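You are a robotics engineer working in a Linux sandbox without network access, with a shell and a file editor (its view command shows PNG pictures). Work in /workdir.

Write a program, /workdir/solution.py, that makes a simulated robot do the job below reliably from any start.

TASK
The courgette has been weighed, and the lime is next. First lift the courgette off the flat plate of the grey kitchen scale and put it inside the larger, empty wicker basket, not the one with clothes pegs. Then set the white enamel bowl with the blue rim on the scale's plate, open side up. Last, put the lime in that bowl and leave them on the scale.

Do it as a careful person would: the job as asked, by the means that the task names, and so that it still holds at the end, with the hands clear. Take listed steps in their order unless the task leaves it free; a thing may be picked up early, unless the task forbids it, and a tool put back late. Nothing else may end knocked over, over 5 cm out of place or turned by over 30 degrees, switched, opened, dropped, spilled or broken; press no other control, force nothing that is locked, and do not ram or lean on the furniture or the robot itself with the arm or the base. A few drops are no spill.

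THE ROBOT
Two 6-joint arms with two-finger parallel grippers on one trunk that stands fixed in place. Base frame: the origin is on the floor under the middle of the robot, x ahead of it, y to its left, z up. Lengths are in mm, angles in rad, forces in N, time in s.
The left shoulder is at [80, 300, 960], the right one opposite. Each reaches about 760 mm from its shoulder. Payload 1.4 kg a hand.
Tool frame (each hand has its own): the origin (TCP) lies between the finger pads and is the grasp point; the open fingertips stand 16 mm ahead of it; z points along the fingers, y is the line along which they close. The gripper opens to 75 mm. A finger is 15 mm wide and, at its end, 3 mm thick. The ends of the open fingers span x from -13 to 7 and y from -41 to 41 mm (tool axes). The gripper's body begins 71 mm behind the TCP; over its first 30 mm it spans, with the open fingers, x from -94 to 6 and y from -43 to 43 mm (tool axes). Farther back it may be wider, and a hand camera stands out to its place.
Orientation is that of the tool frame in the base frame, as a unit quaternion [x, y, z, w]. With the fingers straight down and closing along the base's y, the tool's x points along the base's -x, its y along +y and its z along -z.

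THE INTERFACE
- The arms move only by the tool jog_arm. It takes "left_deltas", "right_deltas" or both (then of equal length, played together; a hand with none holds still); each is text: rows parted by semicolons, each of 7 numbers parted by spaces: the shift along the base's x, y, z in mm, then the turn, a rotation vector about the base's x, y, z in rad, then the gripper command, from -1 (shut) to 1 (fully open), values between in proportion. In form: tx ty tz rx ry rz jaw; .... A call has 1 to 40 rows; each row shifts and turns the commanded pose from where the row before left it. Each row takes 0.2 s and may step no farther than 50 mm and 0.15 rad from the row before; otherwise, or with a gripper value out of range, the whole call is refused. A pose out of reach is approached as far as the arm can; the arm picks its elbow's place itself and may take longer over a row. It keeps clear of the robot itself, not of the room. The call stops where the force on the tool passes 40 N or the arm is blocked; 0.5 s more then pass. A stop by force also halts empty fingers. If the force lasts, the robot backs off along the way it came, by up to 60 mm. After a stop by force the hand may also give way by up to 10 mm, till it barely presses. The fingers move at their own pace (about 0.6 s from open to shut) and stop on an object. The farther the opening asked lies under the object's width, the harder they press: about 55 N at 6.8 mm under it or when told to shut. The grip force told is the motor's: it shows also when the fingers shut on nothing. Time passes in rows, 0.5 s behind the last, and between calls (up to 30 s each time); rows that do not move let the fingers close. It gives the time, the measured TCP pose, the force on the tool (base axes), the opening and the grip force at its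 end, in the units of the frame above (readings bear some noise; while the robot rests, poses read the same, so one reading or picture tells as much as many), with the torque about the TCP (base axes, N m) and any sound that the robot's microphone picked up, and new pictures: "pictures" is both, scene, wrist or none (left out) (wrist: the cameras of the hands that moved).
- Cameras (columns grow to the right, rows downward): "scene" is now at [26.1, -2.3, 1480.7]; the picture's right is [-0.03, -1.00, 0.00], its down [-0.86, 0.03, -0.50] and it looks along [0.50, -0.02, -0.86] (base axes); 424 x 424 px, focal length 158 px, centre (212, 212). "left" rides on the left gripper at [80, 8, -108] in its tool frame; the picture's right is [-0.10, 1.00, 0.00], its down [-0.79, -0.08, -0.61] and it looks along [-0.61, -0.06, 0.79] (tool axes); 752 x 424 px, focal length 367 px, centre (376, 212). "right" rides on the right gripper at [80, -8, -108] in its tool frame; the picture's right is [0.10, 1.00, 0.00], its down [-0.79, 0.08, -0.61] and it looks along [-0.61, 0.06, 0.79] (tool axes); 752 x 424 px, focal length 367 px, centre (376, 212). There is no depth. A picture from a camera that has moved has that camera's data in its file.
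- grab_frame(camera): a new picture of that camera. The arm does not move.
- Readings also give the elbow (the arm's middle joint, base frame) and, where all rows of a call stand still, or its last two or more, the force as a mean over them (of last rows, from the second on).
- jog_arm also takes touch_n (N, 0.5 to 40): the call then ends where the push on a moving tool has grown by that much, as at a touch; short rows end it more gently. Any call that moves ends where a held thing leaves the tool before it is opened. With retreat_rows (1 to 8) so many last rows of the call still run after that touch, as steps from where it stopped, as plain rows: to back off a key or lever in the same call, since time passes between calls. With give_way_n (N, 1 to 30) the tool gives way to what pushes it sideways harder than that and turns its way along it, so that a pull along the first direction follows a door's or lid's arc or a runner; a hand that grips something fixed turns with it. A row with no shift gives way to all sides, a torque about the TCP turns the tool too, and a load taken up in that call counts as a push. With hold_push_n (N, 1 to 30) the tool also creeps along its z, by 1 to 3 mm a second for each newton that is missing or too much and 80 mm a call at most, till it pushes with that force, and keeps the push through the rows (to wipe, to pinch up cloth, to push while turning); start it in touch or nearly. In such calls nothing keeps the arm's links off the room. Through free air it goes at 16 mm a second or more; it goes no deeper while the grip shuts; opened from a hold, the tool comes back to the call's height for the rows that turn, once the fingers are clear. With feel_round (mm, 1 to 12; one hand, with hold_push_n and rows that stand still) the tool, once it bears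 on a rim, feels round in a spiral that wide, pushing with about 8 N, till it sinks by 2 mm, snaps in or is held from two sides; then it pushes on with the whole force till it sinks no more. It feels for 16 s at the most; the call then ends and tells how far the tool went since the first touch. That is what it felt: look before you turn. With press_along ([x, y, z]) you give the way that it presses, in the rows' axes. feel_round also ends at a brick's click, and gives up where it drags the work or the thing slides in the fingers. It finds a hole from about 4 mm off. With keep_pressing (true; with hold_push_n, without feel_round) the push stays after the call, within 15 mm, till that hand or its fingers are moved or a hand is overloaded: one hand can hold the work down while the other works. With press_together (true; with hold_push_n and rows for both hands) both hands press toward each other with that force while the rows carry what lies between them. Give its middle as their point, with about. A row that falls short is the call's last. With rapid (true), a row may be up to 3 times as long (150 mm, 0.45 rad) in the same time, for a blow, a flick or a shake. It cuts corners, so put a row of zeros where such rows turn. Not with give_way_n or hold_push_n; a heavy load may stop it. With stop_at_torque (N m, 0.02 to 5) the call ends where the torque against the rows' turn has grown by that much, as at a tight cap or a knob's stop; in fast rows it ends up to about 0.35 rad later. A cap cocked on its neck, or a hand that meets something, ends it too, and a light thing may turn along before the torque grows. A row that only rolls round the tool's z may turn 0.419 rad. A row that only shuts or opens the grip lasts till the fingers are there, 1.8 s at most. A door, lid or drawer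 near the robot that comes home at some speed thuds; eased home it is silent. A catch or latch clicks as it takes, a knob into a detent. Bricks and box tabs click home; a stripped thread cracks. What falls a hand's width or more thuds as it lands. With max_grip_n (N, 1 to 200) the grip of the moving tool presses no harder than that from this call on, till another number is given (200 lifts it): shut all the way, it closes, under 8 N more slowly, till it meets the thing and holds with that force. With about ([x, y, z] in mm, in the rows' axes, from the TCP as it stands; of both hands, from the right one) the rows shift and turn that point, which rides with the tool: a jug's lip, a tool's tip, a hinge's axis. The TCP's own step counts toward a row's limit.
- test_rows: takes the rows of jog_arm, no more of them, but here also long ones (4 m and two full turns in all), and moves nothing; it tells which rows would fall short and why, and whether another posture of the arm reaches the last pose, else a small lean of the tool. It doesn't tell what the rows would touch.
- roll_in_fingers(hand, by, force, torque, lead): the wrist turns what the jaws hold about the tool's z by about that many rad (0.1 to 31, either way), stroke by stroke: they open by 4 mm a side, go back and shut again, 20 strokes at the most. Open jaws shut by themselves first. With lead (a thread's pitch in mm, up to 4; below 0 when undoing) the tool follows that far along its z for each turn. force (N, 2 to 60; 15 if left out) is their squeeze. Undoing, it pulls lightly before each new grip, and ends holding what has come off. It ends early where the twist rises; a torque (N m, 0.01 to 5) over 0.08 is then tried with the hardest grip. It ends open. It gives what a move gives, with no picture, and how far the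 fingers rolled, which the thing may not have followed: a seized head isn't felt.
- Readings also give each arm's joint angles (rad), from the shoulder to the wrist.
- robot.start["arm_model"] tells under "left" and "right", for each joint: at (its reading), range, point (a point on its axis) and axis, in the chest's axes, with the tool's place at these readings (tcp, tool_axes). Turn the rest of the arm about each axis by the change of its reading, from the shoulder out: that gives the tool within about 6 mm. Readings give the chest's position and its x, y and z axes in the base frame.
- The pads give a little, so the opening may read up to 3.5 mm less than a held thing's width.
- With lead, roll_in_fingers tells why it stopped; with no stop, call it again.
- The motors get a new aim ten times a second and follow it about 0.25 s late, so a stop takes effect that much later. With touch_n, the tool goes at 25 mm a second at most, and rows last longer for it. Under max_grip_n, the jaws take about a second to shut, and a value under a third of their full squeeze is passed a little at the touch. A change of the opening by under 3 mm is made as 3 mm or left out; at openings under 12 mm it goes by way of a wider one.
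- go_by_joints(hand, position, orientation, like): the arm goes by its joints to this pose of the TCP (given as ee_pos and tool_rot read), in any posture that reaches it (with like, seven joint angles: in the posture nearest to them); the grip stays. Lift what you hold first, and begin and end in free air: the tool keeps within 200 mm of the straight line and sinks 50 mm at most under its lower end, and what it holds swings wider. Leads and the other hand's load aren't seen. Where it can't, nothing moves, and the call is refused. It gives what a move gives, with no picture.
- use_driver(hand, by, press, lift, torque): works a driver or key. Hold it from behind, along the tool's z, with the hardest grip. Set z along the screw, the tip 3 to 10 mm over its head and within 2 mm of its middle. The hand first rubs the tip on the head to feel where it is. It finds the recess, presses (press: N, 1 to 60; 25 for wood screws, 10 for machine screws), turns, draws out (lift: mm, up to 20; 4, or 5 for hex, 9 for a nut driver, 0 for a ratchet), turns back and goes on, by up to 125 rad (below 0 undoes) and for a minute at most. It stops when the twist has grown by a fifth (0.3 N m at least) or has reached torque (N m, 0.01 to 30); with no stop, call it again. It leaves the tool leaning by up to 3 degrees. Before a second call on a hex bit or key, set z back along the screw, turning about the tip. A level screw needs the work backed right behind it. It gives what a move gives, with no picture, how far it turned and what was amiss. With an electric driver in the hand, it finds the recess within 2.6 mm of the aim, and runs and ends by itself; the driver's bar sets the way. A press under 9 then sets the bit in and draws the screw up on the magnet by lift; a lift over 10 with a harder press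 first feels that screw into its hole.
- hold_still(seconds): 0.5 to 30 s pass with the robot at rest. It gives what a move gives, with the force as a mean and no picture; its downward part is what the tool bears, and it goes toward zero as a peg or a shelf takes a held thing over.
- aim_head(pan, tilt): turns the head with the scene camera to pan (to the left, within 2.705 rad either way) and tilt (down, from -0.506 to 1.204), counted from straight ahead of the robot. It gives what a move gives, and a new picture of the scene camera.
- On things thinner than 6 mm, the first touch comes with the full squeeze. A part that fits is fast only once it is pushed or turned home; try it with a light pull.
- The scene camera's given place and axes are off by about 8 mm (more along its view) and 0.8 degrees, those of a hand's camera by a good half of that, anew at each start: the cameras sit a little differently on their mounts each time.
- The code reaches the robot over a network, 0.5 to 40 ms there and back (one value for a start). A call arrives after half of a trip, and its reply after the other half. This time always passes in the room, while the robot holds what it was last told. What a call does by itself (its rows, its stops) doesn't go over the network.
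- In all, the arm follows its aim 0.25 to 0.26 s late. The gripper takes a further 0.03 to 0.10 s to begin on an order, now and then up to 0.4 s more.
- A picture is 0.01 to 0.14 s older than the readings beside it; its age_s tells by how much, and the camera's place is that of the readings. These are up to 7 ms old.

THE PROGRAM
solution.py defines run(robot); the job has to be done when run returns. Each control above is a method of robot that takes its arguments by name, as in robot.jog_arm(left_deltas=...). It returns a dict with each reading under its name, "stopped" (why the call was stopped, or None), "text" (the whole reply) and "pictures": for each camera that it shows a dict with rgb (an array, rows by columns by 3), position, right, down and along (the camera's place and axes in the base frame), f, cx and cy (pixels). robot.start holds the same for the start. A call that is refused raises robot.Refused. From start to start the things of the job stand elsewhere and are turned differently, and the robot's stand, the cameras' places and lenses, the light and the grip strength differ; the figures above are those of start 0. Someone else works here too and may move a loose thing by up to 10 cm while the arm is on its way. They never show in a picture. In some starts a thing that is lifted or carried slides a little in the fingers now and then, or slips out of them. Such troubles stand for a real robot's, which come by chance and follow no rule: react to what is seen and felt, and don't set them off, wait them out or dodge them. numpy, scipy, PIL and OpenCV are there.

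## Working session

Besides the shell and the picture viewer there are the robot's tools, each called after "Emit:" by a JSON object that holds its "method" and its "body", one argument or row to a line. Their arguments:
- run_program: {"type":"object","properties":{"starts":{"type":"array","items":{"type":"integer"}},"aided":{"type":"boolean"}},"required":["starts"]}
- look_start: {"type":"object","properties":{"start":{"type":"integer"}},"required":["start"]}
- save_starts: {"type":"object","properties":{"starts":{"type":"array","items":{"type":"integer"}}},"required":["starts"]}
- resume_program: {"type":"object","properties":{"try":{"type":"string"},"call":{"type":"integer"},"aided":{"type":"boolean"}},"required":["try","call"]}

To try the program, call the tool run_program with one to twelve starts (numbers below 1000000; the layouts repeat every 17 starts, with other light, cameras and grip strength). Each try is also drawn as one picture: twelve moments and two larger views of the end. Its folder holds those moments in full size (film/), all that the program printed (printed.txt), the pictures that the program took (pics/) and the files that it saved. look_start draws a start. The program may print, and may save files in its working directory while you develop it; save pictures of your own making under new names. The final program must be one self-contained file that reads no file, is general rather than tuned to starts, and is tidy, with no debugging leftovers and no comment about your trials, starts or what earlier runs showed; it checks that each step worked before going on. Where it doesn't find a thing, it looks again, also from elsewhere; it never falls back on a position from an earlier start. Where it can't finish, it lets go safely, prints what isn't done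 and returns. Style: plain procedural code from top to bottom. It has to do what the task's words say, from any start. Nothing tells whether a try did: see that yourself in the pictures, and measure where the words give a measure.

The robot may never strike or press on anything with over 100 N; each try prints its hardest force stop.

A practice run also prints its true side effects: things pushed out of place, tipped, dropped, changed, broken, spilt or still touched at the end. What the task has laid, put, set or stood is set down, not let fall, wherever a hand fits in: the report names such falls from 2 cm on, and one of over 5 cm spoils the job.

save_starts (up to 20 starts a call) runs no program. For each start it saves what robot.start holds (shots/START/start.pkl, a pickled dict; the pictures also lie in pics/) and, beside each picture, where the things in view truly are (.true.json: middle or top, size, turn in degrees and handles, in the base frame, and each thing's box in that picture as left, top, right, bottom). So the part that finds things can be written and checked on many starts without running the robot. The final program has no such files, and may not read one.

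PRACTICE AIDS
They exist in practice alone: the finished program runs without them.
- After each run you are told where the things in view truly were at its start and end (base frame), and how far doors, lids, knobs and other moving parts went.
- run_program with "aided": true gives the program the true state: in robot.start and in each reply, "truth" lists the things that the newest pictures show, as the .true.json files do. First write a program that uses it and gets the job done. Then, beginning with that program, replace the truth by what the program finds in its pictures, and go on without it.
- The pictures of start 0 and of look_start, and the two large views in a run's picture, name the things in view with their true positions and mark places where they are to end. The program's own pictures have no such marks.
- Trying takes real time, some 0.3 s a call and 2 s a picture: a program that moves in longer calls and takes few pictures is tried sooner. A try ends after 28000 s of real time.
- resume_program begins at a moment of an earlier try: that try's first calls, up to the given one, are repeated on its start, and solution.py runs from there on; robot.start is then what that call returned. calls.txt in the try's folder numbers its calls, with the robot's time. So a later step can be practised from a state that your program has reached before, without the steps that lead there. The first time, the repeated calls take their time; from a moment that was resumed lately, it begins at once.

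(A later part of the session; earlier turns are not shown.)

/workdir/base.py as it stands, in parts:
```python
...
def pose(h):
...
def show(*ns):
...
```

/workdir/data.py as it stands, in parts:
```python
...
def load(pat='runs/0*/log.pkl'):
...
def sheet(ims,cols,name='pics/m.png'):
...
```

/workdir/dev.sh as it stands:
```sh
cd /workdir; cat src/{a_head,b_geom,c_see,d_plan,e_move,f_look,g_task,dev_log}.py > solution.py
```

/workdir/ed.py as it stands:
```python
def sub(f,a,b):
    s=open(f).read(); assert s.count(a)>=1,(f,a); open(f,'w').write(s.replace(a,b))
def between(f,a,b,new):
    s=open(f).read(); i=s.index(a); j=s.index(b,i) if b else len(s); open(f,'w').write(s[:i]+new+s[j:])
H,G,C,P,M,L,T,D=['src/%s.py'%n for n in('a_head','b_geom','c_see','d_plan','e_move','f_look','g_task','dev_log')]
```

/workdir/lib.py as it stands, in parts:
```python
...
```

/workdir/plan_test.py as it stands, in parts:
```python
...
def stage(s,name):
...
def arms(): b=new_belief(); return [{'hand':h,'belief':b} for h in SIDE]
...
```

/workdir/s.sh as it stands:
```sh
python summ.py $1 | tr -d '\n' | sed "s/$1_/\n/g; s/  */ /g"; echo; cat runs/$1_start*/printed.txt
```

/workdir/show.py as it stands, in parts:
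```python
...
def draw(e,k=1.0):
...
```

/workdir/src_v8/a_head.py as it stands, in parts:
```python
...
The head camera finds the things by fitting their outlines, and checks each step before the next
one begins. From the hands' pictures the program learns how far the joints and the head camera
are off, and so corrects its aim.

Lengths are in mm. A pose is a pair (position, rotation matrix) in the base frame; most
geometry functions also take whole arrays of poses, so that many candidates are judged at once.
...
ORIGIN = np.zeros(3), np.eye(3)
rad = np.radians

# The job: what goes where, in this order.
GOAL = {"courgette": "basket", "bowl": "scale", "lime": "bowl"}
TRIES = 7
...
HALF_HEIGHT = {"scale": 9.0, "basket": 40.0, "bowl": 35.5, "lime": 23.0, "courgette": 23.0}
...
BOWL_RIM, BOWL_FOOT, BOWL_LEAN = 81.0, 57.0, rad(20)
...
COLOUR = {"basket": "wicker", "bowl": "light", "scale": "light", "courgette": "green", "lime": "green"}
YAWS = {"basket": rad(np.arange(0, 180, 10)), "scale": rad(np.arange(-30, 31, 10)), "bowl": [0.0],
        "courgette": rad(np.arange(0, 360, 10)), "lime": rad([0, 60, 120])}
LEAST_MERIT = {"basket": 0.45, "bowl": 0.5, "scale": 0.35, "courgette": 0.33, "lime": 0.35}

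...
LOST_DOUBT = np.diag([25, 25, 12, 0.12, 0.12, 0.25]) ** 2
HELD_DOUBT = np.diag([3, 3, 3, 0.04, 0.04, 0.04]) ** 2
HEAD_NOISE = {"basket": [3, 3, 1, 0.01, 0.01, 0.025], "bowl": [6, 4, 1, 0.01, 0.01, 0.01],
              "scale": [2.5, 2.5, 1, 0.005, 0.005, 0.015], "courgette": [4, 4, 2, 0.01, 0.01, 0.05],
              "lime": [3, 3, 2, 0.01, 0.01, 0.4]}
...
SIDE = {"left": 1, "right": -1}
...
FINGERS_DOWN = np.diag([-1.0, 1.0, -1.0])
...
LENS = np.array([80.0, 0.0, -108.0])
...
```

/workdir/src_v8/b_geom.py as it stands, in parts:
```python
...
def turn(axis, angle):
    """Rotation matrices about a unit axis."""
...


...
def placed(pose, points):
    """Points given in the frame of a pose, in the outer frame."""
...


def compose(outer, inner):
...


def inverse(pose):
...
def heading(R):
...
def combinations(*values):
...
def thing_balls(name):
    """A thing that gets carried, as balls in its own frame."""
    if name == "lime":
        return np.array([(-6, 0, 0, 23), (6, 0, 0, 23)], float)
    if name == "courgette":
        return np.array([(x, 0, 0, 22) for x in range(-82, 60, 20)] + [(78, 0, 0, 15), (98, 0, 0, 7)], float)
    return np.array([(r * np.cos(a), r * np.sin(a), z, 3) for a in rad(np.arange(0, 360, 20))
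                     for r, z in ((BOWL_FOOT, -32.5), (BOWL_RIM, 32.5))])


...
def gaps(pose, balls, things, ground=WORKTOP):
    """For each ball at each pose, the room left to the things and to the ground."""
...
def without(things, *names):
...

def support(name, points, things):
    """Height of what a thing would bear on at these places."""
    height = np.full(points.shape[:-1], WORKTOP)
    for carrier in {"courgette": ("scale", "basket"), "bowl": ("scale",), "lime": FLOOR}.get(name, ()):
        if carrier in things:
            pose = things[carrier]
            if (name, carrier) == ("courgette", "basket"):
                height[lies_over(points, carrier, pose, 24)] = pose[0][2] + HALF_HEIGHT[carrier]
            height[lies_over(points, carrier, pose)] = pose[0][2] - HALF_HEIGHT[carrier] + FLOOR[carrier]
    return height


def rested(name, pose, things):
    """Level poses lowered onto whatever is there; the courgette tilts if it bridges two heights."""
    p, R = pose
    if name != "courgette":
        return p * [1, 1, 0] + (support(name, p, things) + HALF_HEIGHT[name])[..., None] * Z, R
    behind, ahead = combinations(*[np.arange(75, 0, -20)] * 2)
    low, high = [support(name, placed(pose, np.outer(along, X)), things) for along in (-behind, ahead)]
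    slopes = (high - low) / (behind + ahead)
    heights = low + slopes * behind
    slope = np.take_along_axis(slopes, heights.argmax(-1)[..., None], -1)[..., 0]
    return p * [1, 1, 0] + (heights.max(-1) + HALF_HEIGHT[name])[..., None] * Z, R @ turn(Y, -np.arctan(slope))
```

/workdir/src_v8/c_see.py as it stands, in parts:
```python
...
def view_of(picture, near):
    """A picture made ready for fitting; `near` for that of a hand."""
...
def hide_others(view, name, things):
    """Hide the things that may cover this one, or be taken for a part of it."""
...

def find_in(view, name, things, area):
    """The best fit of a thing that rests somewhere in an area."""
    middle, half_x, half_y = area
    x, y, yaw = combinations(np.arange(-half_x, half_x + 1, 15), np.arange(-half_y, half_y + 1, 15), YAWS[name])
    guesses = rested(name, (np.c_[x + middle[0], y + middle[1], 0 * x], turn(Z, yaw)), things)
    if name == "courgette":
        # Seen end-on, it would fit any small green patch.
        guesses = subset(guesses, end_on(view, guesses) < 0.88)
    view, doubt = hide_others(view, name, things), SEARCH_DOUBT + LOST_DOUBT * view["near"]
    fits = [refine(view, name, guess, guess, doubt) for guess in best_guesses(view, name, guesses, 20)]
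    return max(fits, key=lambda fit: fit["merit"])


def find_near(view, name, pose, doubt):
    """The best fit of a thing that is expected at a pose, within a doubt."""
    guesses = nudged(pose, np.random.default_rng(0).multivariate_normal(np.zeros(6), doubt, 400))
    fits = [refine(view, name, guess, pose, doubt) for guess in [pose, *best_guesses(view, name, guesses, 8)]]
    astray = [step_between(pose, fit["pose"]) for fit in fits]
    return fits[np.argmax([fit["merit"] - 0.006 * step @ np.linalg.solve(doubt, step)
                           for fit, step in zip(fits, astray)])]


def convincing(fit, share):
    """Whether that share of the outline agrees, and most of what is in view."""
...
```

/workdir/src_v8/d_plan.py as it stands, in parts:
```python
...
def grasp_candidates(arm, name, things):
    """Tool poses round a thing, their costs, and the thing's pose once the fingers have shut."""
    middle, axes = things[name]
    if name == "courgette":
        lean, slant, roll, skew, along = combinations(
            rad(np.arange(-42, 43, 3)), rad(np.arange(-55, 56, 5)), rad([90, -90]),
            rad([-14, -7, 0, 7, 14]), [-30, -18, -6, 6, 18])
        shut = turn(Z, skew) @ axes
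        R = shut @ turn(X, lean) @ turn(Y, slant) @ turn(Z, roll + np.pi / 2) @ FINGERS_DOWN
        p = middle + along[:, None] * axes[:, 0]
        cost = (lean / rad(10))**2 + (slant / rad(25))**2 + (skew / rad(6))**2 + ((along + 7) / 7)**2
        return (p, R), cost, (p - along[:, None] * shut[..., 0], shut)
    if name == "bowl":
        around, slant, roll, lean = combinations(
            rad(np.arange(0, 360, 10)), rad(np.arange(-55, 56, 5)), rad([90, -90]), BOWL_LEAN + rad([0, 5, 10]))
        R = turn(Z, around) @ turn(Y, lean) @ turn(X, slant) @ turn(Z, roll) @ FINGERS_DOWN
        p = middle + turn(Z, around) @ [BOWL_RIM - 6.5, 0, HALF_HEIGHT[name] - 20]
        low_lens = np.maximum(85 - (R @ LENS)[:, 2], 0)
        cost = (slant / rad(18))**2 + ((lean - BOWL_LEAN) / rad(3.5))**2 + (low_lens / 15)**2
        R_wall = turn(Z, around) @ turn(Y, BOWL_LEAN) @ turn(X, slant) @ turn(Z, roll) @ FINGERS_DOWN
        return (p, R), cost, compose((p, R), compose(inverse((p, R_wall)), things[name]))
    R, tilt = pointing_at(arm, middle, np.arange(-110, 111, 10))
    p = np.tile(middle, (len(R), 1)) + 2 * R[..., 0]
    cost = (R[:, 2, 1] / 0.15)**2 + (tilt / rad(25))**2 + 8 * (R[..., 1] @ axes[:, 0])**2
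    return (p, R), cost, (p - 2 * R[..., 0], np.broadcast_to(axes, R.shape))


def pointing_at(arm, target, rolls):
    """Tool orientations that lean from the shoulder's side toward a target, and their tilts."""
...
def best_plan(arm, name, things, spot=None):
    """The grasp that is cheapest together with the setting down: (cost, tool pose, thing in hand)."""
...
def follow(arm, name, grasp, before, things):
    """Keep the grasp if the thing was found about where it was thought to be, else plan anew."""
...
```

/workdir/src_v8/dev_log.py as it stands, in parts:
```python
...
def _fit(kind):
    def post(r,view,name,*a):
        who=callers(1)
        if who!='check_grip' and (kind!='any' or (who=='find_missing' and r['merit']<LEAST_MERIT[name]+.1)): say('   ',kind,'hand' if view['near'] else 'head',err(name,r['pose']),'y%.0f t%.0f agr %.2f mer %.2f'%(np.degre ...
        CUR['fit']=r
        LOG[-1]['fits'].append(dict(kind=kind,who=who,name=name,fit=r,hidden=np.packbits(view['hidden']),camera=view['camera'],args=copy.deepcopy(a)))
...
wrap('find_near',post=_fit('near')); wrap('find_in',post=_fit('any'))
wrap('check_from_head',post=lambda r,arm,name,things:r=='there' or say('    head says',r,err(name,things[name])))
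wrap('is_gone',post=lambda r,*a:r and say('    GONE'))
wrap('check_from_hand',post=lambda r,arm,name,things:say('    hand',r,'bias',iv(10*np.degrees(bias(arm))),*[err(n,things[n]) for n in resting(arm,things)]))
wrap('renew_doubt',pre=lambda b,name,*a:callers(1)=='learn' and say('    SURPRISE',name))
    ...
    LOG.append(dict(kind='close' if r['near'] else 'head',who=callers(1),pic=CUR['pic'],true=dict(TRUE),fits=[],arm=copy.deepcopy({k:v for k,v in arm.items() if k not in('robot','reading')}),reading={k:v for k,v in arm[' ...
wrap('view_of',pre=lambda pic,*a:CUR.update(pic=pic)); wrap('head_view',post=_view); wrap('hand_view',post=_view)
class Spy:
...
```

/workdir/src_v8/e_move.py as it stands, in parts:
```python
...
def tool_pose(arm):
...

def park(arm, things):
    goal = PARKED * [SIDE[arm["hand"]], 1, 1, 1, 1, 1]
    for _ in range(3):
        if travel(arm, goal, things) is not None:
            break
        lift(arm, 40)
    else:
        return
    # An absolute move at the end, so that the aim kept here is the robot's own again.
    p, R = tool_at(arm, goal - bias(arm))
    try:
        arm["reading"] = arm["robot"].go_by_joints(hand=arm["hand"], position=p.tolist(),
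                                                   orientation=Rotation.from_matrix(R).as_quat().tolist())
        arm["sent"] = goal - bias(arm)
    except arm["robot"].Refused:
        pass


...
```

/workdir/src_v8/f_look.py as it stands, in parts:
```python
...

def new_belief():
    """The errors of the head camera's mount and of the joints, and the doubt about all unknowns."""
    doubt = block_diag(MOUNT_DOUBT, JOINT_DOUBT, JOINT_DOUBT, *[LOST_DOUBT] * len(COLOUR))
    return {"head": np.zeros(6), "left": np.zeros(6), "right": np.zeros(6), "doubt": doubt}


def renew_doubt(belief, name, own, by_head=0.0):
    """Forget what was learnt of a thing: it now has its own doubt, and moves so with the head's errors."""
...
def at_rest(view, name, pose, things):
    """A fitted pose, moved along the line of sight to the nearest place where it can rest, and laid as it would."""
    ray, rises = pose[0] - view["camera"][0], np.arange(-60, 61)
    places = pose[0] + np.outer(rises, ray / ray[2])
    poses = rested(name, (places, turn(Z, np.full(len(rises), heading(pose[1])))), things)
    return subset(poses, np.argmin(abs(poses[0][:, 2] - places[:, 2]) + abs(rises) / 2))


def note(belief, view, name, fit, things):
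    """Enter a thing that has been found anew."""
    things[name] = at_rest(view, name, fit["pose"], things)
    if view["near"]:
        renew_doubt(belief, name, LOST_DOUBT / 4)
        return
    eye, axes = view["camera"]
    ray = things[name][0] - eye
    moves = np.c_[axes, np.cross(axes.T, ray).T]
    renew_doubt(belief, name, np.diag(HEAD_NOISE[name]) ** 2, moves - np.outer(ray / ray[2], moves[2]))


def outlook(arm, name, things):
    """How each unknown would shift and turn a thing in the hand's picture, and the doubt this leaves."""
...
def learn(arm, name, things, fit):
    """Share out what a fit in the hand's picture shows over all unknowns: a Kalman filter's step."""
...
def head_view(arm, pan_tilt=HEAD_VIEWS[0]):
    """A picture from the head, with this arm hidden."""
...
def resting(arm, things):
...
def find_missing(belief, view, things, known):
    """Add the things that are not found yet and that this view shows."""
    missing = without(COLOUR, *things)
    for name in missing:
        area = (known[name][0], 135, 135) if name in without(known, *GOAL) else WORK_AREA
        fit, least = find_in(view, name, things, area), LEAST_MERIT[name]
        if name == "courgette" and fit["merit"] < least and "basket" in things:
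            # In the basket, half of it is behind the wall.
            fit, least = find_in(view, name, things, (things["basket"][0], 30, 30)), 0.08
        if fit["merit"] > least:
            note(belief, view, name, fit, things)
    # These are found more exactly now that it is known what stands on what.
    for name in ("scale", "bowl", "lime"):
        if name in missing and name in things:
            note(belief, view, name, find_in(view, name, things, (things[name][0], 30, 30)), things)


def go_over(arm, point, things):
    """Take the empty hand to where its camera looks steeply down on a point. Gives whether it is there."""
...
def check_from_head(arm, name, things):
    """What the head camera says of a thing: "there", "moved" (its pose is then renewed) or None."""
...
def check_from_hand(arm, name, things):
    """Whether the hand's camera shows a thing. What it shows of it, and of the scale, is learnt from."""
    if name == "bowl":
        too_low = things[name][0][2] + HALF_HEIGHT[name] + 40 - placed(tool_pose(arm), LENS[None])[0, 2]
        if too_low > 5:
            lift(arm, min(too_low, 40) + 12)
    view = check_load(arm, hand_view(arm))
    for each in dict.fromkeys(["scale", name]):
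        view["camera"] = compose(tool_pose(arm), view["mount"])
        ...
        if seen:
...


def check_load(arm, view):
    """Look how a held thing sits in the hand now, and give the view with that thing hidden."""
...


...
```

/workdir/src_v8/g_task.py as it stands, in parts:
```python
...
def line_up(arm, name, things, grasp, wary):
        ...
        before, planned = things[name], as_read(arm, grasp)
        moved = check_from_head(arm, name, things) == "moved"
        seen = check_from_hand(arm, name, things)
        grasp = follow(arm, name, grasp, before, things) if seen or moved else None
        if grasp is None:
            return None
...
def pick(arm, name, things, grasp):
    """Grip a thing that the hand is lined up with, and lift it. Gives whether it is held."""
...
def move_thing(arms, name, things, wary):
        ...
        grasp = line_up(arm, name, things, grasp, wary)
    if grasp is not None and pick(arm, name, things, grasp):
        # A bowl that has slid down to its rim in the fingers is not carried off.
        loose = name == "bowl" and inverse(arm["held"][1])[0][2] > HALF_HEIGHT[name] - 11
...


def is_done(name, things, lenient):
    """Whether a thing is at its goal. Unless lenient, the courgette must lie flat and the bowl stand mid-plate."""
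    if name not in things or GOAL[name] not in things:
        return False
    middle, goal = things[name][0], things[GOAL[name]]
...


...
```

View /workdir/pics/m.png

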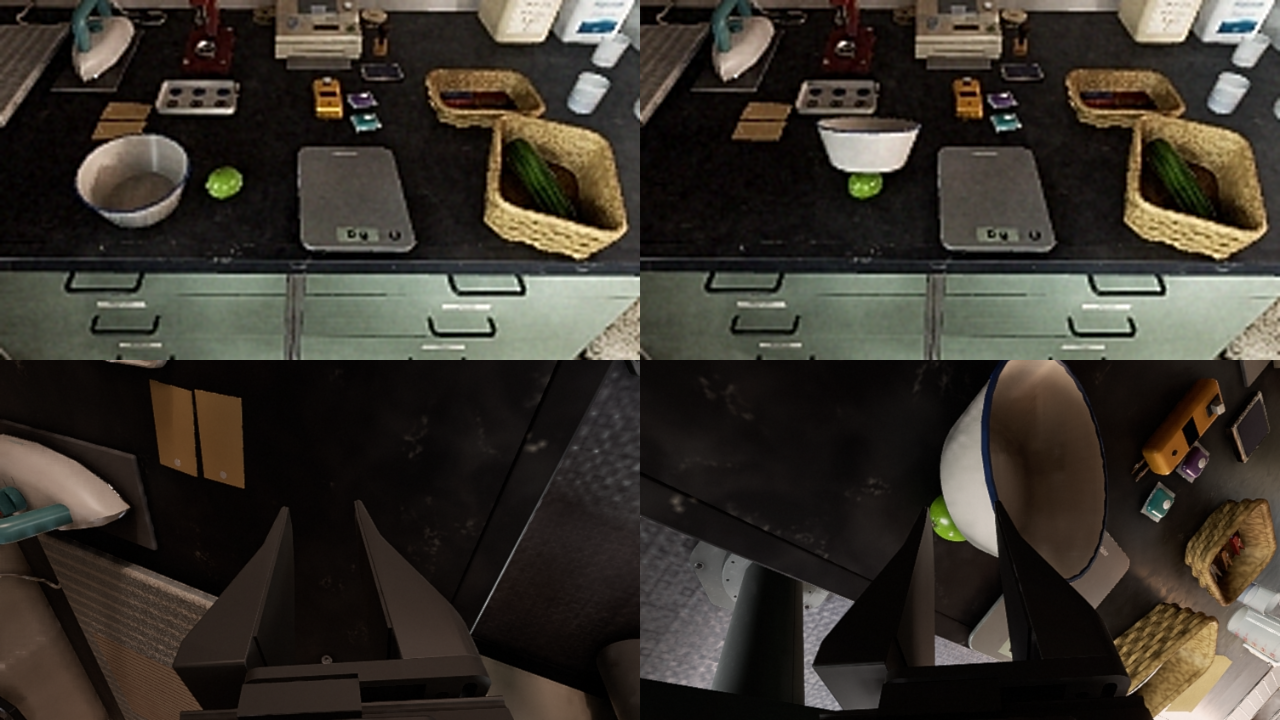

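```bash
cd /workdir; cat > e1.py <<'E'
from ed import *
sub(H,'''LEAST_MERIT =''','''LEANS = Rotation.from_euler("yz", [(tilt, way) for tilt in (20, 30, 40) for way in range(0, 360, 24)], True)
LEAST_MERIT =''')
sub(H,'''rad = np.radians
''','''RANDOM = np.random.default_rng(0)
rad = np.radians
''')
sub(C,'np.random.default_rng(0).multi','RANDOM.multi')
sub(G,'''def support(name''','''def leans(name, things):
    """Whether this is the bowl, propped up on one side."""
    return name == "bowl" and name in things and things[name][1][2, 2] < np.cos(rad(14))


def support(name''')
sub(G,"        if carrier in things:\n","        if carrier in things and not leans(carrier, things):\n")
sub(G,'''    """Level poses lowered onto whatever is there; the courgette tilts if it bridges two heights."""
    p, R = pose
    if name != "courgette":
        return p * [1, 1, 0] + (support(name, p, things) + HALF_HEIGHT[name])[..., None] * Z, R
''','''    """Poses lowered onto whatever is there; the courgette tilts if it bridges two heights."""
    p, R = pose
    if name != "courgette":
        above = HALF_HEIGHT[name] * R[..., 2, 2] + BOWL_FOOT * np.hypot(R[..., 0, 2], R[..., 1, 2])
        return p * [1, 1, 0] + (support(name, p, things) + above)[..., None] * Z, R
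''')
between(C,'def find_in(','    if name == "courgette":\n        # Seen','''def find_in(view, name, things, area, leaning=False):
    """The best fit of a thing that rests somewhere in an area."""
    (middle, half_x, half_y), leaning = area, leaning or leans(name, things)
    turns = LEANS.as_matrix() if leaning else turn(Z, YAWS[name])
    x, y, i = combinations(np.arange(-half_x, half_x + 1, 15), np.arange(-half_y, half_y + 1, 15), range(len(turns)))
    guesses = rested(name, (np.c_[x + middle[0], y + middle[1], 0 * x], turns[i]), things)
''')
sub(C,'SEARCH_DOUBT + LOST_DOUBT * view["near"]','SEARCH_DOUBT + LOST_DOUBT * (view["near"] or leaning)')
sub(L,'''    poses = rested(name, (places, turn(Z, np.full(len(rises), heading(pose[1])))), things)
''','''    R = pose[1] if leans(name, {name: pose}) else turn(Z, heading(pose[1]))
    poses = rested(name, (places, np.tile(R, (len(rises), 1, 1))), things)
''')
sub(L,'''    if view["near"]:
        renew_doubt''','''    if view["near"] or leans(name, things):
        renew_doubt''')
sub(L,"    missing = without(COLOUR, *things)\n","    missing, to_beat = without(COLOUR, *things), {}\n")
sub(L,'''        if fit["merit"] > least:
            note(belief, view, name, fit, things)
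''','''        if fit["merit"] > least:
            note(belief, view, name, fit, things)
        to_beat[name] = max(fit["merit"], least)
    if "bowl" in without(missing, *known) and "lime" in known | things:
        # If it has slipped from the hand, it may lean on the lime.
        fit = find_in(view, "bowl", things, ((known | things)["lime"][0], 90, 90), leaning=True)
        if fit["merit"] > to_beat["bowl"] + 0.1:
            note(belief, view, "bowl", fit, things)
''')
between(L,'''    for each in dict.fromkeys(["scale", name]):''','def check_load','''    seen = sight(arm, view, name, things)
    if seen and name != "scale":
        sight(arm, view, "scale", things)
    return seen


def sight(arm, view, name, things):
    """Whether a hand's view shows a thing about where it is expected; if so, learn from it."""
    view = hide_others(view, name, resting(arm, things)) | {"camera": compose(tool_pose(arm), view["mount"])}
    fit = find_near(view, name, things[name], 2 * outlook(arm, name, things)[1])
    seen = convincing(fit, 0.3 if name in GOAL else 0.17) or fit["agrees"] > 0.45
    if seen:
        learn(arm, name, things, fit)
    return seen


''')
sub(L,"What it shows of it, and of the scale, is learnt from.","If so, it is learnt from, and then the scale as well.")
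between(P,'''        R = turn(Z, around) @ turn(Y, lean)''','''    R, tilt = pointing_at(arm, middle, np.arange(-110''','''        side, grip = axes @ turn(Z, around), turn(X, slant) @ turn(Z, roll) @ FINGERS_DOWN
        p, R = middle + side @ [BOWL_RIM - 6.5, 0, HALF_HEIGHT[name] - 20], side @ turn(Y, lean) @ grip
        low_lens = np.maximum(85 - (R @ LENS)[:, 2], 0)
        cost = (slant / rad(18))**2 + ((lean - BOWL_LEAN) / rad(3.5))**2 + (low_lens / 15)**2
        along_wall = p, side @ turn(Y, BOWL_LEAN) @ grip
        return (p, R), cost, compose((p, R), compose(inverse(along_wall), things[name]))
''')
sub(T,'''    park(arm, things)
    del things[name]
''','''    park(arm, things)
    del things[name]
    if not held:
        # What was learnt may be wrong, and is not to spoil the next try as well.
        arm["belief"].update(new_belief())
''')
sub(T,'''    if grasp is not None and pick(arm, name, things, grasp):
''','''    held = grasp is not None and pick(arm, name, things, grasp)
    if held:
''')
sub(D,"def post(r,view,name,*a):","def post(r,view,name,*a,**k):")
E
python e1.py; awk 'length>116' src/[a-g]_*.py
cat > t_replay.py <<'E'
import sys,glob,pickle,copy,cv2,numpy as np
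from multiprocessing import Pool
cv2.setNumThreads(1)
def module(d):
    g={}; exec(''.join(open(f'{d}/{n}.py').read() for n in('a_head','b_geom','c_see','d_plan','e_move','f_look','g_task')),g); g['lift']=lambda *a:None; return g
MODS=[module(d) for d in sys.argv[3:]]; K=float(sys.argv[2])
def replay(g,L,seed):
    rng=np.random.default_rng(seed); off=K*rng.normal(size=6)*[4.5,4.5,7,.008,.008,.008]
    belief=g['new_belief'](); things={}; out=[]; last=None; ok=True
    for e in L:
        pic=e['pic']
        if e['kind']=='head':
            cam=g['compose']((np.array(pic['position']),np.array([pic['right'],pic['down'],pic['along']]).T),g['nudged'](g['ORIGIN'],off))
            pic=dict(pic,position=cam[0],right=cam[1][:,0],down=cam[1][:,1],along=cam[1][:,2])
        class Rb:
            def aim_head(s,**k): return {'pictures':{'scene':pic}}
            def grab_frame(s,camera): return {'pictures':{camera:pic}}
        arm=dict(copy.deepcopy(e['arm']),reading=e['reading'],robot=Rb(),belief=belief)
        if e['who']=='pick':
            n=e['arm']['held'][0]
            if last and last[0]==n: out.append((n[:2],last[1],last[2]))
            last=None
        if e['arm']['held']: continue
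        if e['who']=='survey' and e['fits'] and e['fits'][0]['name']=='basket':
            known=things; things={}; ref={}
            for f in e['fits']:
                if f['fit']['merit']>.33: ref[f['name']]=f['fit']['pose']
            v=g['head_view'](arm)
            for n in g['COLOUR']:
                if n in ref and not(n=='courgette' and out): g['note'](belief,v,n,g['find_in'](v,n,things,(ref[n][0],45,45)),things)
        elif e['who']=='check_from_head' and e['fits'][-1]['name'] in things: g['check_from_head'](arm,e['fits'][-1]['name'],things)
        elif e['who']=='check_from_hand':
            f=e['fits'][-1]; n=f['name']
            if n not in things or 'scale' not in things: continue
            seen=g['check_from_hand'](arm,n,things)
            cam=g['hand_view'](arm)['camera']; a=(things[n][0]-cam[0])@cam[1]; b=(f['fit']['pose'][0]-f['camera'][0])@f['camera'][1]
            d=a-b
            if n=='courgette': ax=f['fit']['pose'][1][:,0]@f['camera'][1]; d=d-(d@ax)*ax
            last=(n,seen,np.linalg.norm(d))
    return out
def job(f):
    L=pickle.load(open(f,'rb')); return [replay(g,L,int(f.split('start')[1][:-8])) for g in MODS]
F=sorted(glob.glob(sys.argv[1]))
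with Pool(2) as P: R=P.map(job,F,1)
for k,d in enumerate(sys.argv[3:]):
    A=[(f[5:-8],*x) for f,r in zip(F,R) for x in r[k]]
    print(d,len(A),'median %.1f p90 %.1f'%tuple(np.percentile([a[3] for a in A],[50,90])),'bad',[(a[0],a[1],int(a[2]),round(a[3])) for a in A if not a[2] or a[3]>10])
E
nproc; time python t_replay.py 'runs/02[3489]*/log.pkl' 1.0 src_v8 src
```

```text
    x, y, i = combinations(np.arange(-half_x, half_x + 1, 15), np.arange(-half_y, half_y + 1, 15), range(len(turns)))
2
src_v8 143 median 1.5 p90 2.9 bad [('024_start41232', 'co', 1, 14)]
src 143 median 1.8 p90 3.2 bad []
real	5m32.171s
user	10m28.253s
sys	0m10.080s
```

```bash
cd /workdir; cat > e1.py <<'E'
from ed import *
sub(C,'''    x, y, i = combinations(np.arange(-half_x, half_x + 1, 15), np.arange(-half_y, half_y + 1, 15), range(len(turns)))
    guesses = rested(name, (np.c_[x + middle[0], y + middle[1], 0 * x], turns[i]), things)
''','''    x, y, way = combinations(range(-half_x, half_x + 1, 15), range(-half_y, half_y + 1, 15), range(len(turns)))
    guesses = rested(name, (np.c_[x + middle[0], y + middle[1], 0 * x], turns[way]), things)
''')
E
python e1.py; cat > t_one.py <<'E'
from lib import *
import copy,lib
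def fake(e,belief):
    class Rb:
        def aim_head(s,**k): return {'pictures':{'scene':e['pic']}}
        def grab_frame(s,camera): return {'pictures':{camera:e['pic']}}
    return dict(copy.deepcopy(e['arm']),reading=e['reading'],robot=Rb(),belief=belief)
L=load('runs/029_start5005/log.pkl'); b=new_belief(); T={}
for e in L[:14]:
    a=fake(e,b)
    if e['who']=='survey': K=T;T={}; find_missing(b,head_view(a),T,K); r=''
    elif e['who']=='check_from_head': r=check_from_head(a,e['fits'][-1]['name'],T)
    elif e['who']=='check_from_hand': r=check_from_hand(a,e['fits'][-1]['name'],T)
    else: continue
    print(e['who'],r,*[n[:2]+str(T[n][0].round().astype(int)) for n in ('basket','scale','courgette')])
L=load('runs/029_start5007/log.pkl'); e=L[31]; b=copy.deepcopy(e['arm']['belief']); T={}; a=fake(e,b); v=head_view(a); find_missing(b,v,T,{})
print({n:T[n][0].round() for n in T},T['bowl'][1][:,2]*100)
f=find_in(v,'bowl',T,(T['bowl'][0],30,30)); print(f['merit'])
A=[dict(a,hand=h) for h in SIDE]
for x in A:
    c,p,h=best_plan(x,'bowl',T); print(x['hand'],c,p and (p[0],p[1][:,2]*100))
E
python t_one.py
cat > t_lean.py <<'E'
from lib import *
import copy
from multiprocessing import Pool
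cv2.setNumThreads(1)
def job(f):
    out=[]
    for e in load(f):
        if e['who']=='survey' and e['fits'] and e['fits'][0]['name']=='basket':
            F={x['name']:x for x in e['fits']}
            if 'bowl' not in F or 'lime' not in F or F['lime']['fit']['merit']<.35: continue
            v=view_of(e['pic'],False); v['camera']=F['bowl']['camera']
            T={n:x['fit']['pose'] for n,x in F.items() if n in('scale','basket')}
            lv=[x['fit']['merit'] for x in e['fits'] if x['name']=='bowl'][0]
            g=find_in(v,'bowl',T,(F['lime']['fit']['pose'][0],90,90),True)
            inb=np.linalg.norm((F['lime']['fit']['pose'][0]-F['bowl']['fit']['pose'][0])[:2])<60
            out.append((round(g['merit']-lv,2),e['id'],round(lv,2),round(np.degrees(np.arccos(g['pose'][1][2,2]))),'lime in' if inb else ''))
    return out
with Pool(2) as P: R=sum(P.map(job,sorted(glob.glob('runs/02[3489]*/log.pkl'))),[])
print(len(R)); 
for r in sorted([r for r in R if not r[4]],reverse=True)[:12]: print(*r)
print(*sorted([r for r in R if r[4]],reverse=True)[:2])
E
python t_lean.py
```

```text
survey  ba[ 523 -454  965] sc[ 520 -137  934] co[ 527 -135  966]
check_from_head there ba[ 523 -454  965] sc[ 520 -137  934] co[ 527 -135  966]
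check_from_hand True ba[ 539 -460  965] sc[ 533 -138  934] co[ 540 -136  966]
check_from_head None ba[ 539 -460  965] sc[ 533 -138  934] co[ 540 -136  966]
check_from_hand True ba[ 536 -453  965] sc[ 534 -129  934] co[ 542 -128  967]
survey  ba[ 526 -538  965] sc[ 532 -131  934] co[ 541 -129  966]
check_from_head there ba[ 526 -538  965] sc[ 532 -131  934] co[ 541 -129  966]
check_from_hand True ba[ 523 -541  965] sc[ 531 -131  934] co[ 540 -129  966]
check_from_head there ba[ 523 -541  965] sc[ 531 -131  934] co[ 540 -129  966]
check_from_hand True ba[ 523 -540  965] sc[ 532 -127  934] co[ 541 -126  966]
{'basket': array([ 549., -440.,  965.]), 'scale': array([ 540., -127.,  934.]), 'courgette': array([ 549., -446.,  954.]), 'lime': array([550.,  82., 948.]), 'bowl': array([609.,  79., 985.])} [51.1 -2.  85.9]
0.9546547081031296
left inf None
right inf None
218
0.6 029s5007.67 0.38 31 
0.57 029s5007.49 0.41 31 
0.55 029s5007.76 0.4 31 
0.55 029s5007.40 0.41 31 
0.53 029s5007.31 0.43 31 
0.51 029s5007.58 0.42 31 
-0.0 023s3009.28 1.0 3 
-0.28 023s3003.0 1.0 45 
-0.32 028s5009.0 1.0 46 
-0.32 024s3015.0 1.0 46 
-0.34 028s5004.0 1.0 47 
-0.34 023s3010.22 0.8 42 
(np.float64(0.04), '023s3010.32', np.float64(0.79), 6, 'lime in') (np.float64(0.02), '024s3015.30', np.float64(0.9), 4, 'lime in')
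```

```bash
cd /workdir; cat > e1.py <<'E'
from ed import *
sub(P,'''        around, slant, roll, lean = combinations(
            rad(np.arange(0, 360, 10)), rad(np.arange(-55, 56, 5)), rad([90, -90]), BOWL_LEAN + rad([0, 5, 10]))
''','''        # Fingers that lean more than the wall reach farther, and tip the bowl up as they shut.
        around, slant, roll, lean = combinations(rad(np.arange(0, 360, 10)), rad(np.arange(-55, 56, 5)),
                                                 rad([90, -90]), BOWL_LEAN + rad([0, 5, 10, 22, 32]))
''')
E
python e1.py; cat > t_one.py <<'E'
from lib import *
import plan_test as pt
A=pt.arms()
for s in (9,2,14,4):
    T=pt.stage(s,'bowl'); row=''
    for way in range(0,360,45):
        d=turn(Z,rad(way)); T['bowl']=(T['lime'][0]*[1,1,0]+d@[55,0,984],d@turn(Y,rad(31)))
        if gaps(T['bowl'],thing_balls('bowl'),{'scale':T['scale']},0).min()<0: row+='     -     '; continue
        c,p,h=min((best_plan(a,'bowl',T) for a in A),key=lambda x:x[0])
        row+=' %3.0f t%2.0f   '%(c,np.degrees(np.arccos(-p[1][2,2])) if p else 0)
    print(s,T['lime'][0][:2],row)
print([round(min(best_plan(a,'bowl',pt.stage(s,'bowl'))[0] for a in A)) for s in range(17)])
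E
python t_one.py; grep -n "" runs/029_start5007/calls.txt | sed -n 68,84p | cut -c1-90
```

```text
9 [555.  88.]   53 t34      8 t28      9 t27      4 t35      2 t46      4 t50      2 t38     11 t33   
2 [546. 179.]      -        7 t28      9 t27     11 t42     12 t50        -          -          -     
14 [638.  85.]  inf t 0     22 t39     12 t32     11 t42      2 t46      5 t48      2 t38     55 t51   
4 [612. 117.]  131 t48     14 t35      6 t46      8 t49      3 t49        -          -          -     
[2, 18, 12, 5, 6, 1, 31, 10, 0, 10, 3, 1, 0, 1, 22, 0, 3]
68:68 126.0 s jog_arm
69:69 129.8 s jog_arm
70:70 130.5 s go_by_joints
71:71 131.6 s aim_head
72:72 140.6 s jog_arm
73:73 141.6 s aim_head
74:74 141.9 s grab_frame
75:75 144.8 s jog_arm
76:76 145.8 s aim_head
77:77 146.0 s grab_frame
78:78 147.6 s jog_arm
79:79 148.6 s jog_arm
80:80 149.6 s aim_head
81:81 149.8 s grab_frame
82:82 151.8 s jog_arm
83:83 155.0 s jog_arm
84:84 156.9 s jog_arm
```

```bash
cd /workdir; sed -n 85,93p runs/029_start5007/calls.txt; bash dev.sh
```

```text
85 156.9 s grab_frame
86 159.7 s jog_arm
87 161.1 s jog_arm
88 162.4 s jog_arm
89 167.1 s jog_arm
90 167.8 s go_by_joints
91 168.8 s aim_head
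92 173.6 s aim_head
93 175.5 s aim_head
```

Emit:
{"method": "resume_program", "body": {
  "try": "029_start5007",
  "call": 91,
  "aided": true
}}

```text
start 5007: the program ran to its end; ended at 372 s after 82 calls; force stops 0; side effects: none; picture: runs/030_start5007/film.png
truly, at the start (base frame, mm): courgette middle [550.0, -120.0, 966.0], turned -90.0 degrees; mending basket middle [534.0, -430.0, 965.0], turned -21.0 degrees; enamel bowl middle [512.0, 291.0, 961.0], turned 173.0 degrees; kitchen scale pan top [558.0, -120.0, 943.0], turned -90.0 degrees; lime middle [555.0, 88.0, 948.0], turned 136.0 degrees; kitchen scale middle [540.0, -120.0, 934.0], turned -90.0 degrees; rechargeable cell middle [561.0, 591.0, 932.0], turned -89.0 degrees; card laundry ticket middle [710.0, 310.0, 925.0], turned -90.0 degrees; cells drawer middle [717.0, 295.0, 772.0], slid to 0.0 (shut 0.0, open 460.0); pegs drawer middle [717.0, -360.0, 772.0], slid to 0.2 (shut 0.0, open 460.0)
truly, at the end (base frame, mm): courgette middle [547.0, -434.0, 954.0], turned -175.0 degrees; mending basket middle [544.0, -430.0, 965.0], turned -21.0 degrees; enamel bowl middle [609.0, 84.0, 984.0], turned 138.0 degrees; kitchen scale pan top [558.0, -120.0, 943.0], turned -90.0 degrees; lime middle [554.0, 87.0, 948.0], turned 137.0 degrees; rechargeable cell middle [511.0, 591.0, 932.0], turned -96.0 degrees; leak alarm middle [533.0, 750.0, 938.0], turned -90.0 degrees; rechargeable cell middle [561.0, 591.0, 932.0], turned -89.0 degrees
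truly, parts that move: cells drawer slides from 0 (shut) to 460 (open) mm: 0 at the start, 0 to 0 on the way, 0 at the end; pegs drawer slides from 0 (shut) to 460 (open) mm: 0.2 at the start, 0.2 to 0.2 on the way, 0.2 at the end; pods drawer slides from 0 (shut) to 460 (open) mm: 0 at the start, 0 to 0 on the way, 0 at the end; tealights drawer slides from 0 (shut) to 460 (open) mm: 0 at the start, 0 to 0 on the way, 0 at the end; kitchen scale tare button slides from 0 (shut) to 2 (open) mm: -0 at the start, -0 to -0 on the way, -0 at the end; peg leg cn turns from 0 (shut) to 17 (open) degrees: -0 at the start, -0 to -0 on the way, -0 at the end; peg leg ck turns from 0 (shut) to 17 (open) degrees: -0 at the start, -0 to -0 on the way, -0 at the end; peg leg cl turns from 0 (shut) to 17 (open) degrees: -0 at the start, -0 to -0 on the way, -0 at the end
Not done: the bowl is not on the scale.
```

```bash
cd /workdir; ls -d runs/03*; bash s.sh 030; grep -A45 "=== move" runs/030_start5007/log.txt | grep -E "SURVEY|===|STOP|grip|<pick|CHOSE|follow|lowered" | cut -c1-160 | head -24
```

```text
runs/030_start5007

start5007 L[-12 3 0]0.43 bo: unseen bo: unseen bo: unseen bo: unseen bo: unseen bo: unseen bo: unseen
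Not done: the bowl is not on the scale.
=== move bowl
  CHOSE 53.1 left 
SURVEY ba[-11 14 0] sc[-10 10 0] co[-8 16 0] li[-11 10 0] bo[-7 8 1]
=== move bowl
  CHOSE 53.1 left 
SURVEY ba[-11 14 0] sc[-10 10 0] co[-8 17 0] li[-10 10 0] bo[-7 8 1]
=== move bowl
  CHOSE 53.0 left 
SURVEY ba[-10 15 0] sc[-10 10 0] co[-18 19 0] li[-11 10 0] bo[-7 9 1]
=== move bowl
  CHOSE 54.7 left 
SURVEY ba[-10 14 0] sc[-10 10 0] co[-8 17 0] li[-11 10 0] bo[-7 8 1]
=== move bowl
  CHOSE 52.9 left 
SURVEY ba[-11 14 0] sc[-10 10 0] co[-9 17 0] li[-11 10 0] bo[-8 8 1]
=== move bowl
  CHOSE 52.8 left 
SURVEY ba[-11 14 0] sc[-9 10 0] co[-8 17 0] li[-11 10 0] bo[-7 8 1]
=== move bowl
  CHOSE 52.8 left 
SURVEY ba[-11 14 0] sc[-9 10 0] co[-8 18 0] li[-11 10 0] bo[-7 8 1]
```

```bash
cd /workdir; grep -A14 -m1 "=== move" runs/030_start5007/log.txt | cut -c1-150 | tail -11; python - <<'E'
from lib import *
L=load('runs/030_start5007/log.pkl'); i=[k for k,e in enumerate(L) if e['kind']=='close' and e['fits'] and e['fits'][0]['name']=='bowl'][0]
import show; sheet([show.draw(L[i-1],.85),show.draw(L[i],.85)],2); e=L[i]; f=e['fits'][0]
print(i,(f['camera'][0]-f['args'][0][0])@f['args'][0][1])
E
```

```text
200.2 l travel<go_over 30 [499 -36 1085] lag [0 2 5] op 74.5 0 bo[609 84 984] y138 t32 
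    near head sc[-10 1 2] y-0 t0 agr 0.58 mer 0.58
    near hand sc[5 -1 1] y1 t1 agr 0.58 mer 0.57
    hand True bias [-2 -4 1 11 -6 -4] ba[-3 -3 0] sc[-5 0 0] co[-12 3 0] li[-6 2 0] bo[-7 8 1]
  plan left bowl 53.1 [592 162 1012] tilt 33 lean -26 slant  22
207.6 l travel<line_up 27 [551 170 1079] lag [0 0 4] op 54.8 0 bo[609 84 984] y138 t32 
    near head bo[-9 -1 9] y-0 t31 agr 0.79 mer 0.75
    near hand bo[-8 5 1] y-2 t32 agr 0.23 mer 0.22
    hand False bias [-2 -4 1 11 -6 -4] ba[-3 -3 0] sc[-5 0 0] co[-12 3 0] li[-6 2 0] bo[-7 8 1]
213.5 l travel<park 19 [153 626 1087] lag [3 1 -2] op 54.8 0 bo[609 84 984] y138 t32 
    any head bo[162 524 -24] y-0 t0 agr 0.60 mer 0.40
7 [-222.6   34.3   41.9]
```

View /workdir/pics/m.png

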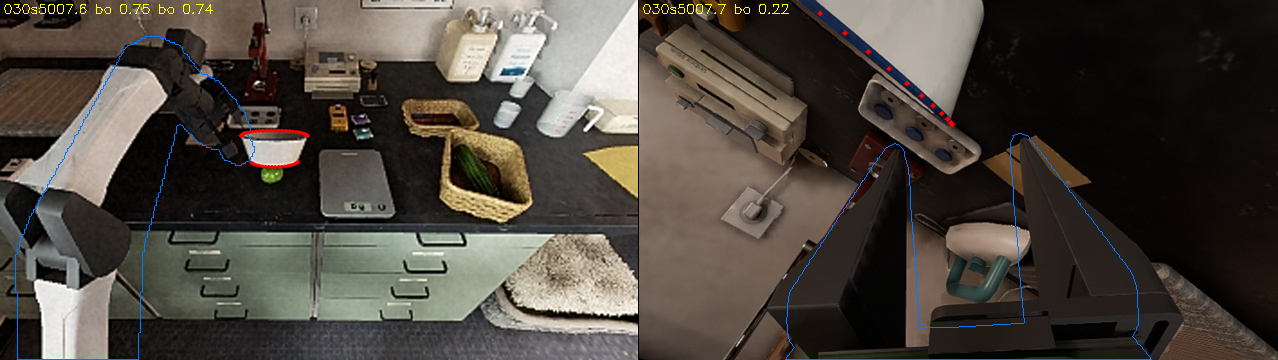

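```bash
cd /workdir; cat > e1.py <<'E'
from ed import *
sub(P,"low_lens = np.maximum(85 - (R @ LENS)[:, 2], 0)","low_lens = np.maximum(85 - R @ LENS @ axes[:, 2], 0)")
sub(L,'''        too_low = things[name][0][2] + HALF_HEIGHT[name] + 40 - placed(tool_pose(arm), LENS[None])[0, 2]
''','''        lens = placed(compose(inverse(things[name]), tool_pose(arm)), LENS[None])[0]
        too_low = HALF_HEIGHT[name] + 40 - lens[2]
''')
sub(T,"    if name not in things or GOAL[name] not in things:\n","    if name not in things or GOAL[name] not in things or leans(GOAL[name], things):\n")
E
python e1.py; python t_one.py; bash dev.sh
```

```text
9 [555.  88.]   84 t46     20 t50     10 t48      4 t43      2 t46      2 t49      2 t36     17 t43   
2 [546. 179.]      -       21 t28     10 t48     12 t41     13 t41        -          -          -     
14 [638.  85.]  inf t 0     46 t65     20 t48     12 t47      2 t46      2 t48      2 t42     64 t74   
4 [612. 117.]  146 t48     36 t60      6 t46      8 t46      3 t41        -          -          -     
[2, 18, 12, 5, 6, 1, 31, 10, 0, 10, 3, 1, 0, 1, 22, 0, 3]
```

Emit:
{"method": "resume_program", "body": {
  "try": "029_start5007",
  "call": 91,
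  "aided": true
}}

```text
start 5007: the program ran to its end; ended at 368 s after 89 calls; force stops 0; side effects: none; picture: runs/031_start5007/film.png
truly, at the start (base frame, mm): courgette middle [550.0, -120.0, 966.0], turned -90.0 degrees; mending basket middle [534.0, -430.0, 965.0], turned -21.0 degrees; enamel bowl middle [512.0, 291.0, 961.0], turned 173.0 degrees; kitchen scale pan top [558.0, -120.0, 943.0], turned -90.0 degrees; lime middle [555.0, 88.0, 948.0], turned 136.0 degrees; kitchen scale middle [540.0, -120.0, 934.0], turned -90.0 degrees; rechargeable cell middle [561.0, 591.0, 932.0], turned -89.0 degrees; card laundry ticket middle [710.0, 310.0, 925.0], turned -90.0 degrees; cells drawer middle [717.0, 295.0, 772.0], slid to 0.0 (shut 0.0, open 460.0); pegs drawer middle [717.0, -360.0, 772.0], slid to 0.2 (shut 0.0, open 460.0)
truly, at the end (base frame, mm): courgette middle [547.0, -434.0, 954.0], turned -175.0 degrees; mending basket middle [544.0, -430.0, 965.0], turned -21.0 degrees; enamel bowl middle [609.0, 84.0, 984.0], turned 138.0 degrees; kitchen scale pan top [558.0, -120.0, 943.0], turned -90.0 degrees; lime middle [554.0, 87.0, 948.0], turned 137.0 degrees; rechargeable cell middle [511.0, 591.0, 932.0], turned -96.0 degrees; leak alarm middle [533.0, 750.0, 938.0], turned -90.0 degrees; rechargeable cell middle [561.0, 591.0, 932.0], turned -89.0 degrees
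truly, parts that move: cells drawer slides from 0 (shut) to 460 (open) mm: 0 at the start, 0 to 0 on the way, 0 at the end; pegs drawer slides from 0 (shut) to 460 (open) mm: 0.2 at the start, 0.2 to 0.2 on the way, 0.2 at the end; kitchen scale tare button slides from 0 (shut) to 2 (open) mm: -0 at the start, -0 to -0 on the way, -0 at the end; peg leg ck turns from 0 (shut) to 17 (open) degrees: -0 at the start, -0 to -0 on the way, -0 at the end; peg leg cn turns from 0 (shut) to 17 (open) degrees: -0 at the start, -0 to -0 on the way, -0 at the end; peg leg cl turns from 0 (shut) to 17 (open) degrees: -0 at the start, -0 to -0 on the way, -0 at the end; peg leg co turns from 0 (shut) to 17 (open) degrees: -0 at the start, -0 to -0 on the way, -0 at the end; button press ram slides from 0 (shut) to 64 (open) mm: 0 at the start, 0 to 0 on the way, 0 at the end
Not done: the bowl is not on the scale.
Not done: the lime is not in the bowl.
```

```bash
cd /workdir; bash s.sh 031; grep -A45 -m1 "=== move" runs/031_start5007/log.txt | grep -E "SURVEY|===|STOP|grip|<pick|CHOSE|follow|lowered|near hand bo" | cut -c1-160 | head -16
```

```text
start5007 L[11 5 0]0.56 bo: unseen bo: unseen bo: unseen bo: unseen bo: unseen bo: unseen bo: unseen
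Not done: the bowl is not on the scale.
Not done: the lime is not in the bowl.
=== move bowl
  CHOSE 83.7 left 
    near hand bo[3 18 -2] y-3 t31 agr 0.12 mer 0.01
SURVEY ba[-12 14 0] sc[-10 10 0] co[-32 15 0] li[-11 10 0] bo[-7 8 1]
=== move bowl
  CHOSE 83.7 left 
    near hand bo[-7 5 3] y-4 t32 agr 0.12 mer -0.05
SURVEY ba[-12 14 0] sc[-10 10 0] co[-32 15 0] li[-12 10 0] bo[-8 9 1]
=== move bowl
  CHOSE 83.7 left 
```

```bash
cd /workdir; grep -A12 -m1 "=== move" runs/031_start5007/log.txt | cut -c1-150 | tail -6; python - <<'E'
from lib import *
L=load('runs/031_start5007/log.pkl'); i=[k for k,e in enumerate(L) if e['kind']=='close' and e['fits'] and e['fits'][0]['name']=='bowl'][0]
import show; sheet([show.draw(L[i-1],.85),show.draw(L[i],.85)],2); e=L[i]; f=e['fits'][0]
print(i,(f['camera'][0]-f['args'][0][0])@f['args'][0][1])
E
```

```text
    hand True bias [-2 -3 1 10 -5 -2] ba[-3 -2 0] sc[-4 0 0] co[11 5 0] li[-6 2 0] bo[-7 8 1]
  plan left bowl 83.7 [549 68 1033] tilt 45 lean  13 slant  44
203.8 l travel<line_up 12 [525 115 1081] lag [-1 -2 -5] op 54.8 0 bo[609 84 984] y138 t32 
    near head bo[-7 -1 5] y2 t31 agr 0.70 mer 0.69
206.9 l lift<check_from_hand 6 [515 119 1125] lag [3 -1 -6] op 54.8 0 bo[609 84 984] y138 t32 
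    near hand bo[3 18 -2] y-3 t31 agr 0.12 mer 0.01
7 [-185.   155.    72.9]
```

View /workdir/pics/m.png

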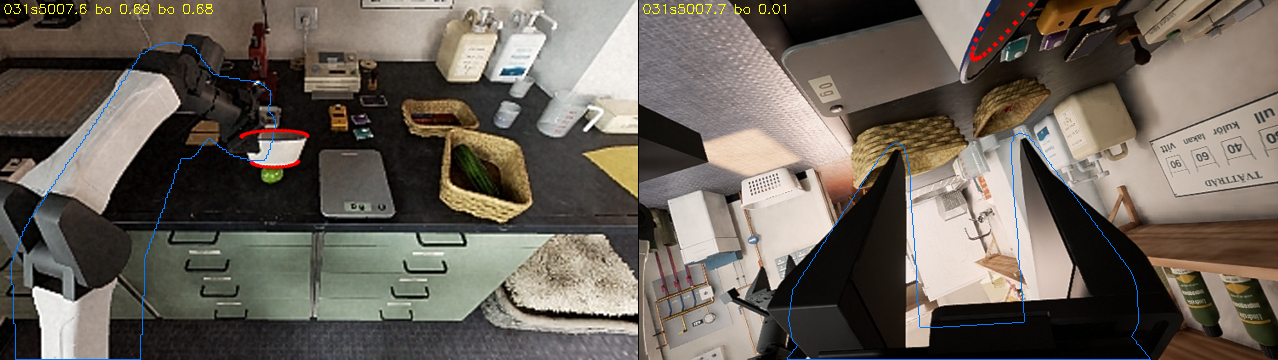

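```bash
cd /workdir; cat > e1.py <<'E'
from ed import *
sub(P,"low_lens = np.maximum(85 - R @ LENS @ axes[:, 2], 0)","low_lens = np.maximum(85 - (R @ LENS)[:, 2], 0)")
sub(L,'''        lens = placed(compose(inverse(things[name]), tool_pose(arm)), LENS[None])[0]
        too_low = HALF_HEIGHT[name] + 40 - lens[2]
''','''        too_low = things[name][0][2] + HALF_HEIGHT[name] + 40 - placed(tool_pose(arm), LENS[None])[0, 2]
''')
sub(L,'if view["near"] or leans(name, things):','if view["near"]:')
sub(L,'''    renew_doubt(belief, name, np.diag(HEAD_NOISE[name]) ** 2, moves - np.outer(ray / ray[2], moves[2]))
''','''    own = np.diag(HEAD_NOISE[name]) ** 2 + HELD_DOUBT * leans(name, things)
    renew_doubt(belief, name, own, moves - np.outer(ray / ray[2], moves[2]))
''')
sub(T,'''        moved = check_from_head(arm, name, things) == "moved"
        seen = check_from_hand(arm, name, things)
        grasp = follow(arm, name, grasp, before, things) if seen or moved else None
''','''        verdict = check_from_head(arm, name, things)
        # The hand may see a leaning bowl only edge-on; then the head's word has to do.
        seen = check_from_hand(arm, name, things) or (verdict == "there" and leans(name, things))
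        grasp = follow(arm, name, grasp, before, things) if seen or verdict == "moved" else None
''')
E
python e1.py; bash dev.sh
```

```text
(no output)
```

Emit:
{"method": "resume_program", "body": {
  "try": "029_start5007",
  "call": 91,
  "aided": true
}}

```text
start 5007: the program ran to its end; ended at 340 s after 103 calls; force stops 0; side effects: none; picture: runs/032_start5007/film.png
truly, at the start (base frame, mm): courgette middle [550.0, -120.0, 966.0], turned -90.0 degrees; mending basket middle [534.0, -430.0, 965.0], turned -21.0 degrees; enamel bowl middle [512.0, 291.0, 961.0], turned 173.0 degrees; kitchen scale pan top [558.0, -120.0, 943.0], turned -90.0 degrees; lime middle [555.0, 88.0, 948.0], turned 136.0 degrees; kitchen scale middle [540.0, -120.0, 934.0], turned -90.0 degrees; rechargeable cell middle [561.0, 591.0, 932.0], turned -89.0 degrees; card laundry ticket middle [710.0, 310.0, 925.0], turned -90.0 degrees; cells drawer middle [717.0, 295.0, 772.0], slid to 0.0 (shut 0.0, open 460.0); pegs drawer middle [717.0, -360.0, 772.0], slid to 0.2 (shut 0.0, open 460.0)
truly, at the end (base frame, mm): courgette middle [547.0, -434.0, 954.0], turned -175.0 degrees; mending basket middle [544.0, -430.0, 965.0], turned -21.0 degrees; enamel bowl middle [559.0, -107.0, 979.0], turned 172.0 degrees; lime middle [549.0, -114.0, 970.0], turned 138.0 degrees; rechargeable cell middle [511.0, 591.0, 932.0], turned -96.0 degrees; leak alarm middle [533.0, 750.0, 938.0], turned -90.0 degrees; rechargeable cell middle [561.0, 591.0, 932.0], turned -89.0 degrees
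truly, parts that move: cells drawer slides from 0 (shut) to 460 (open) mm: 0 at the start, 0 to 0 on the way, 0 at the end; pegs drawer slides from 0 (shut) to 460 (open) mm: 0.2 at the start, 0.2 to 0.2 on the way, 0.2 at the end; kitchen scale tare button slides from 0 (shut) to 2 (open) mm: -0 at the start, -0 to -0 on the way, -0 at the end; peg leg ck turns from 0 (shut) to 17 (open) degrees: -0 at the start, -0 to -0 on the way, -0 at the end; peg leg cn turns from 0 (shut) to 17 (open) degrees: -0 at the start, -0 to -0 on the way, -0 at the end; peg leg cl turns from 0 (shut) to 17 (open) degrees: -0 at the start, -0 to -0 on the way, -0 at the end; peg leg co turns from 0 (shut) to 17 (open) degrees: -0 at the start, -0 to -0 on the way, -0 at the end; moisture meter switch turns from 0 (shut) to 36 (open) degrees: -0 at the start, -0 to -0 on the way, -0 at the end
```

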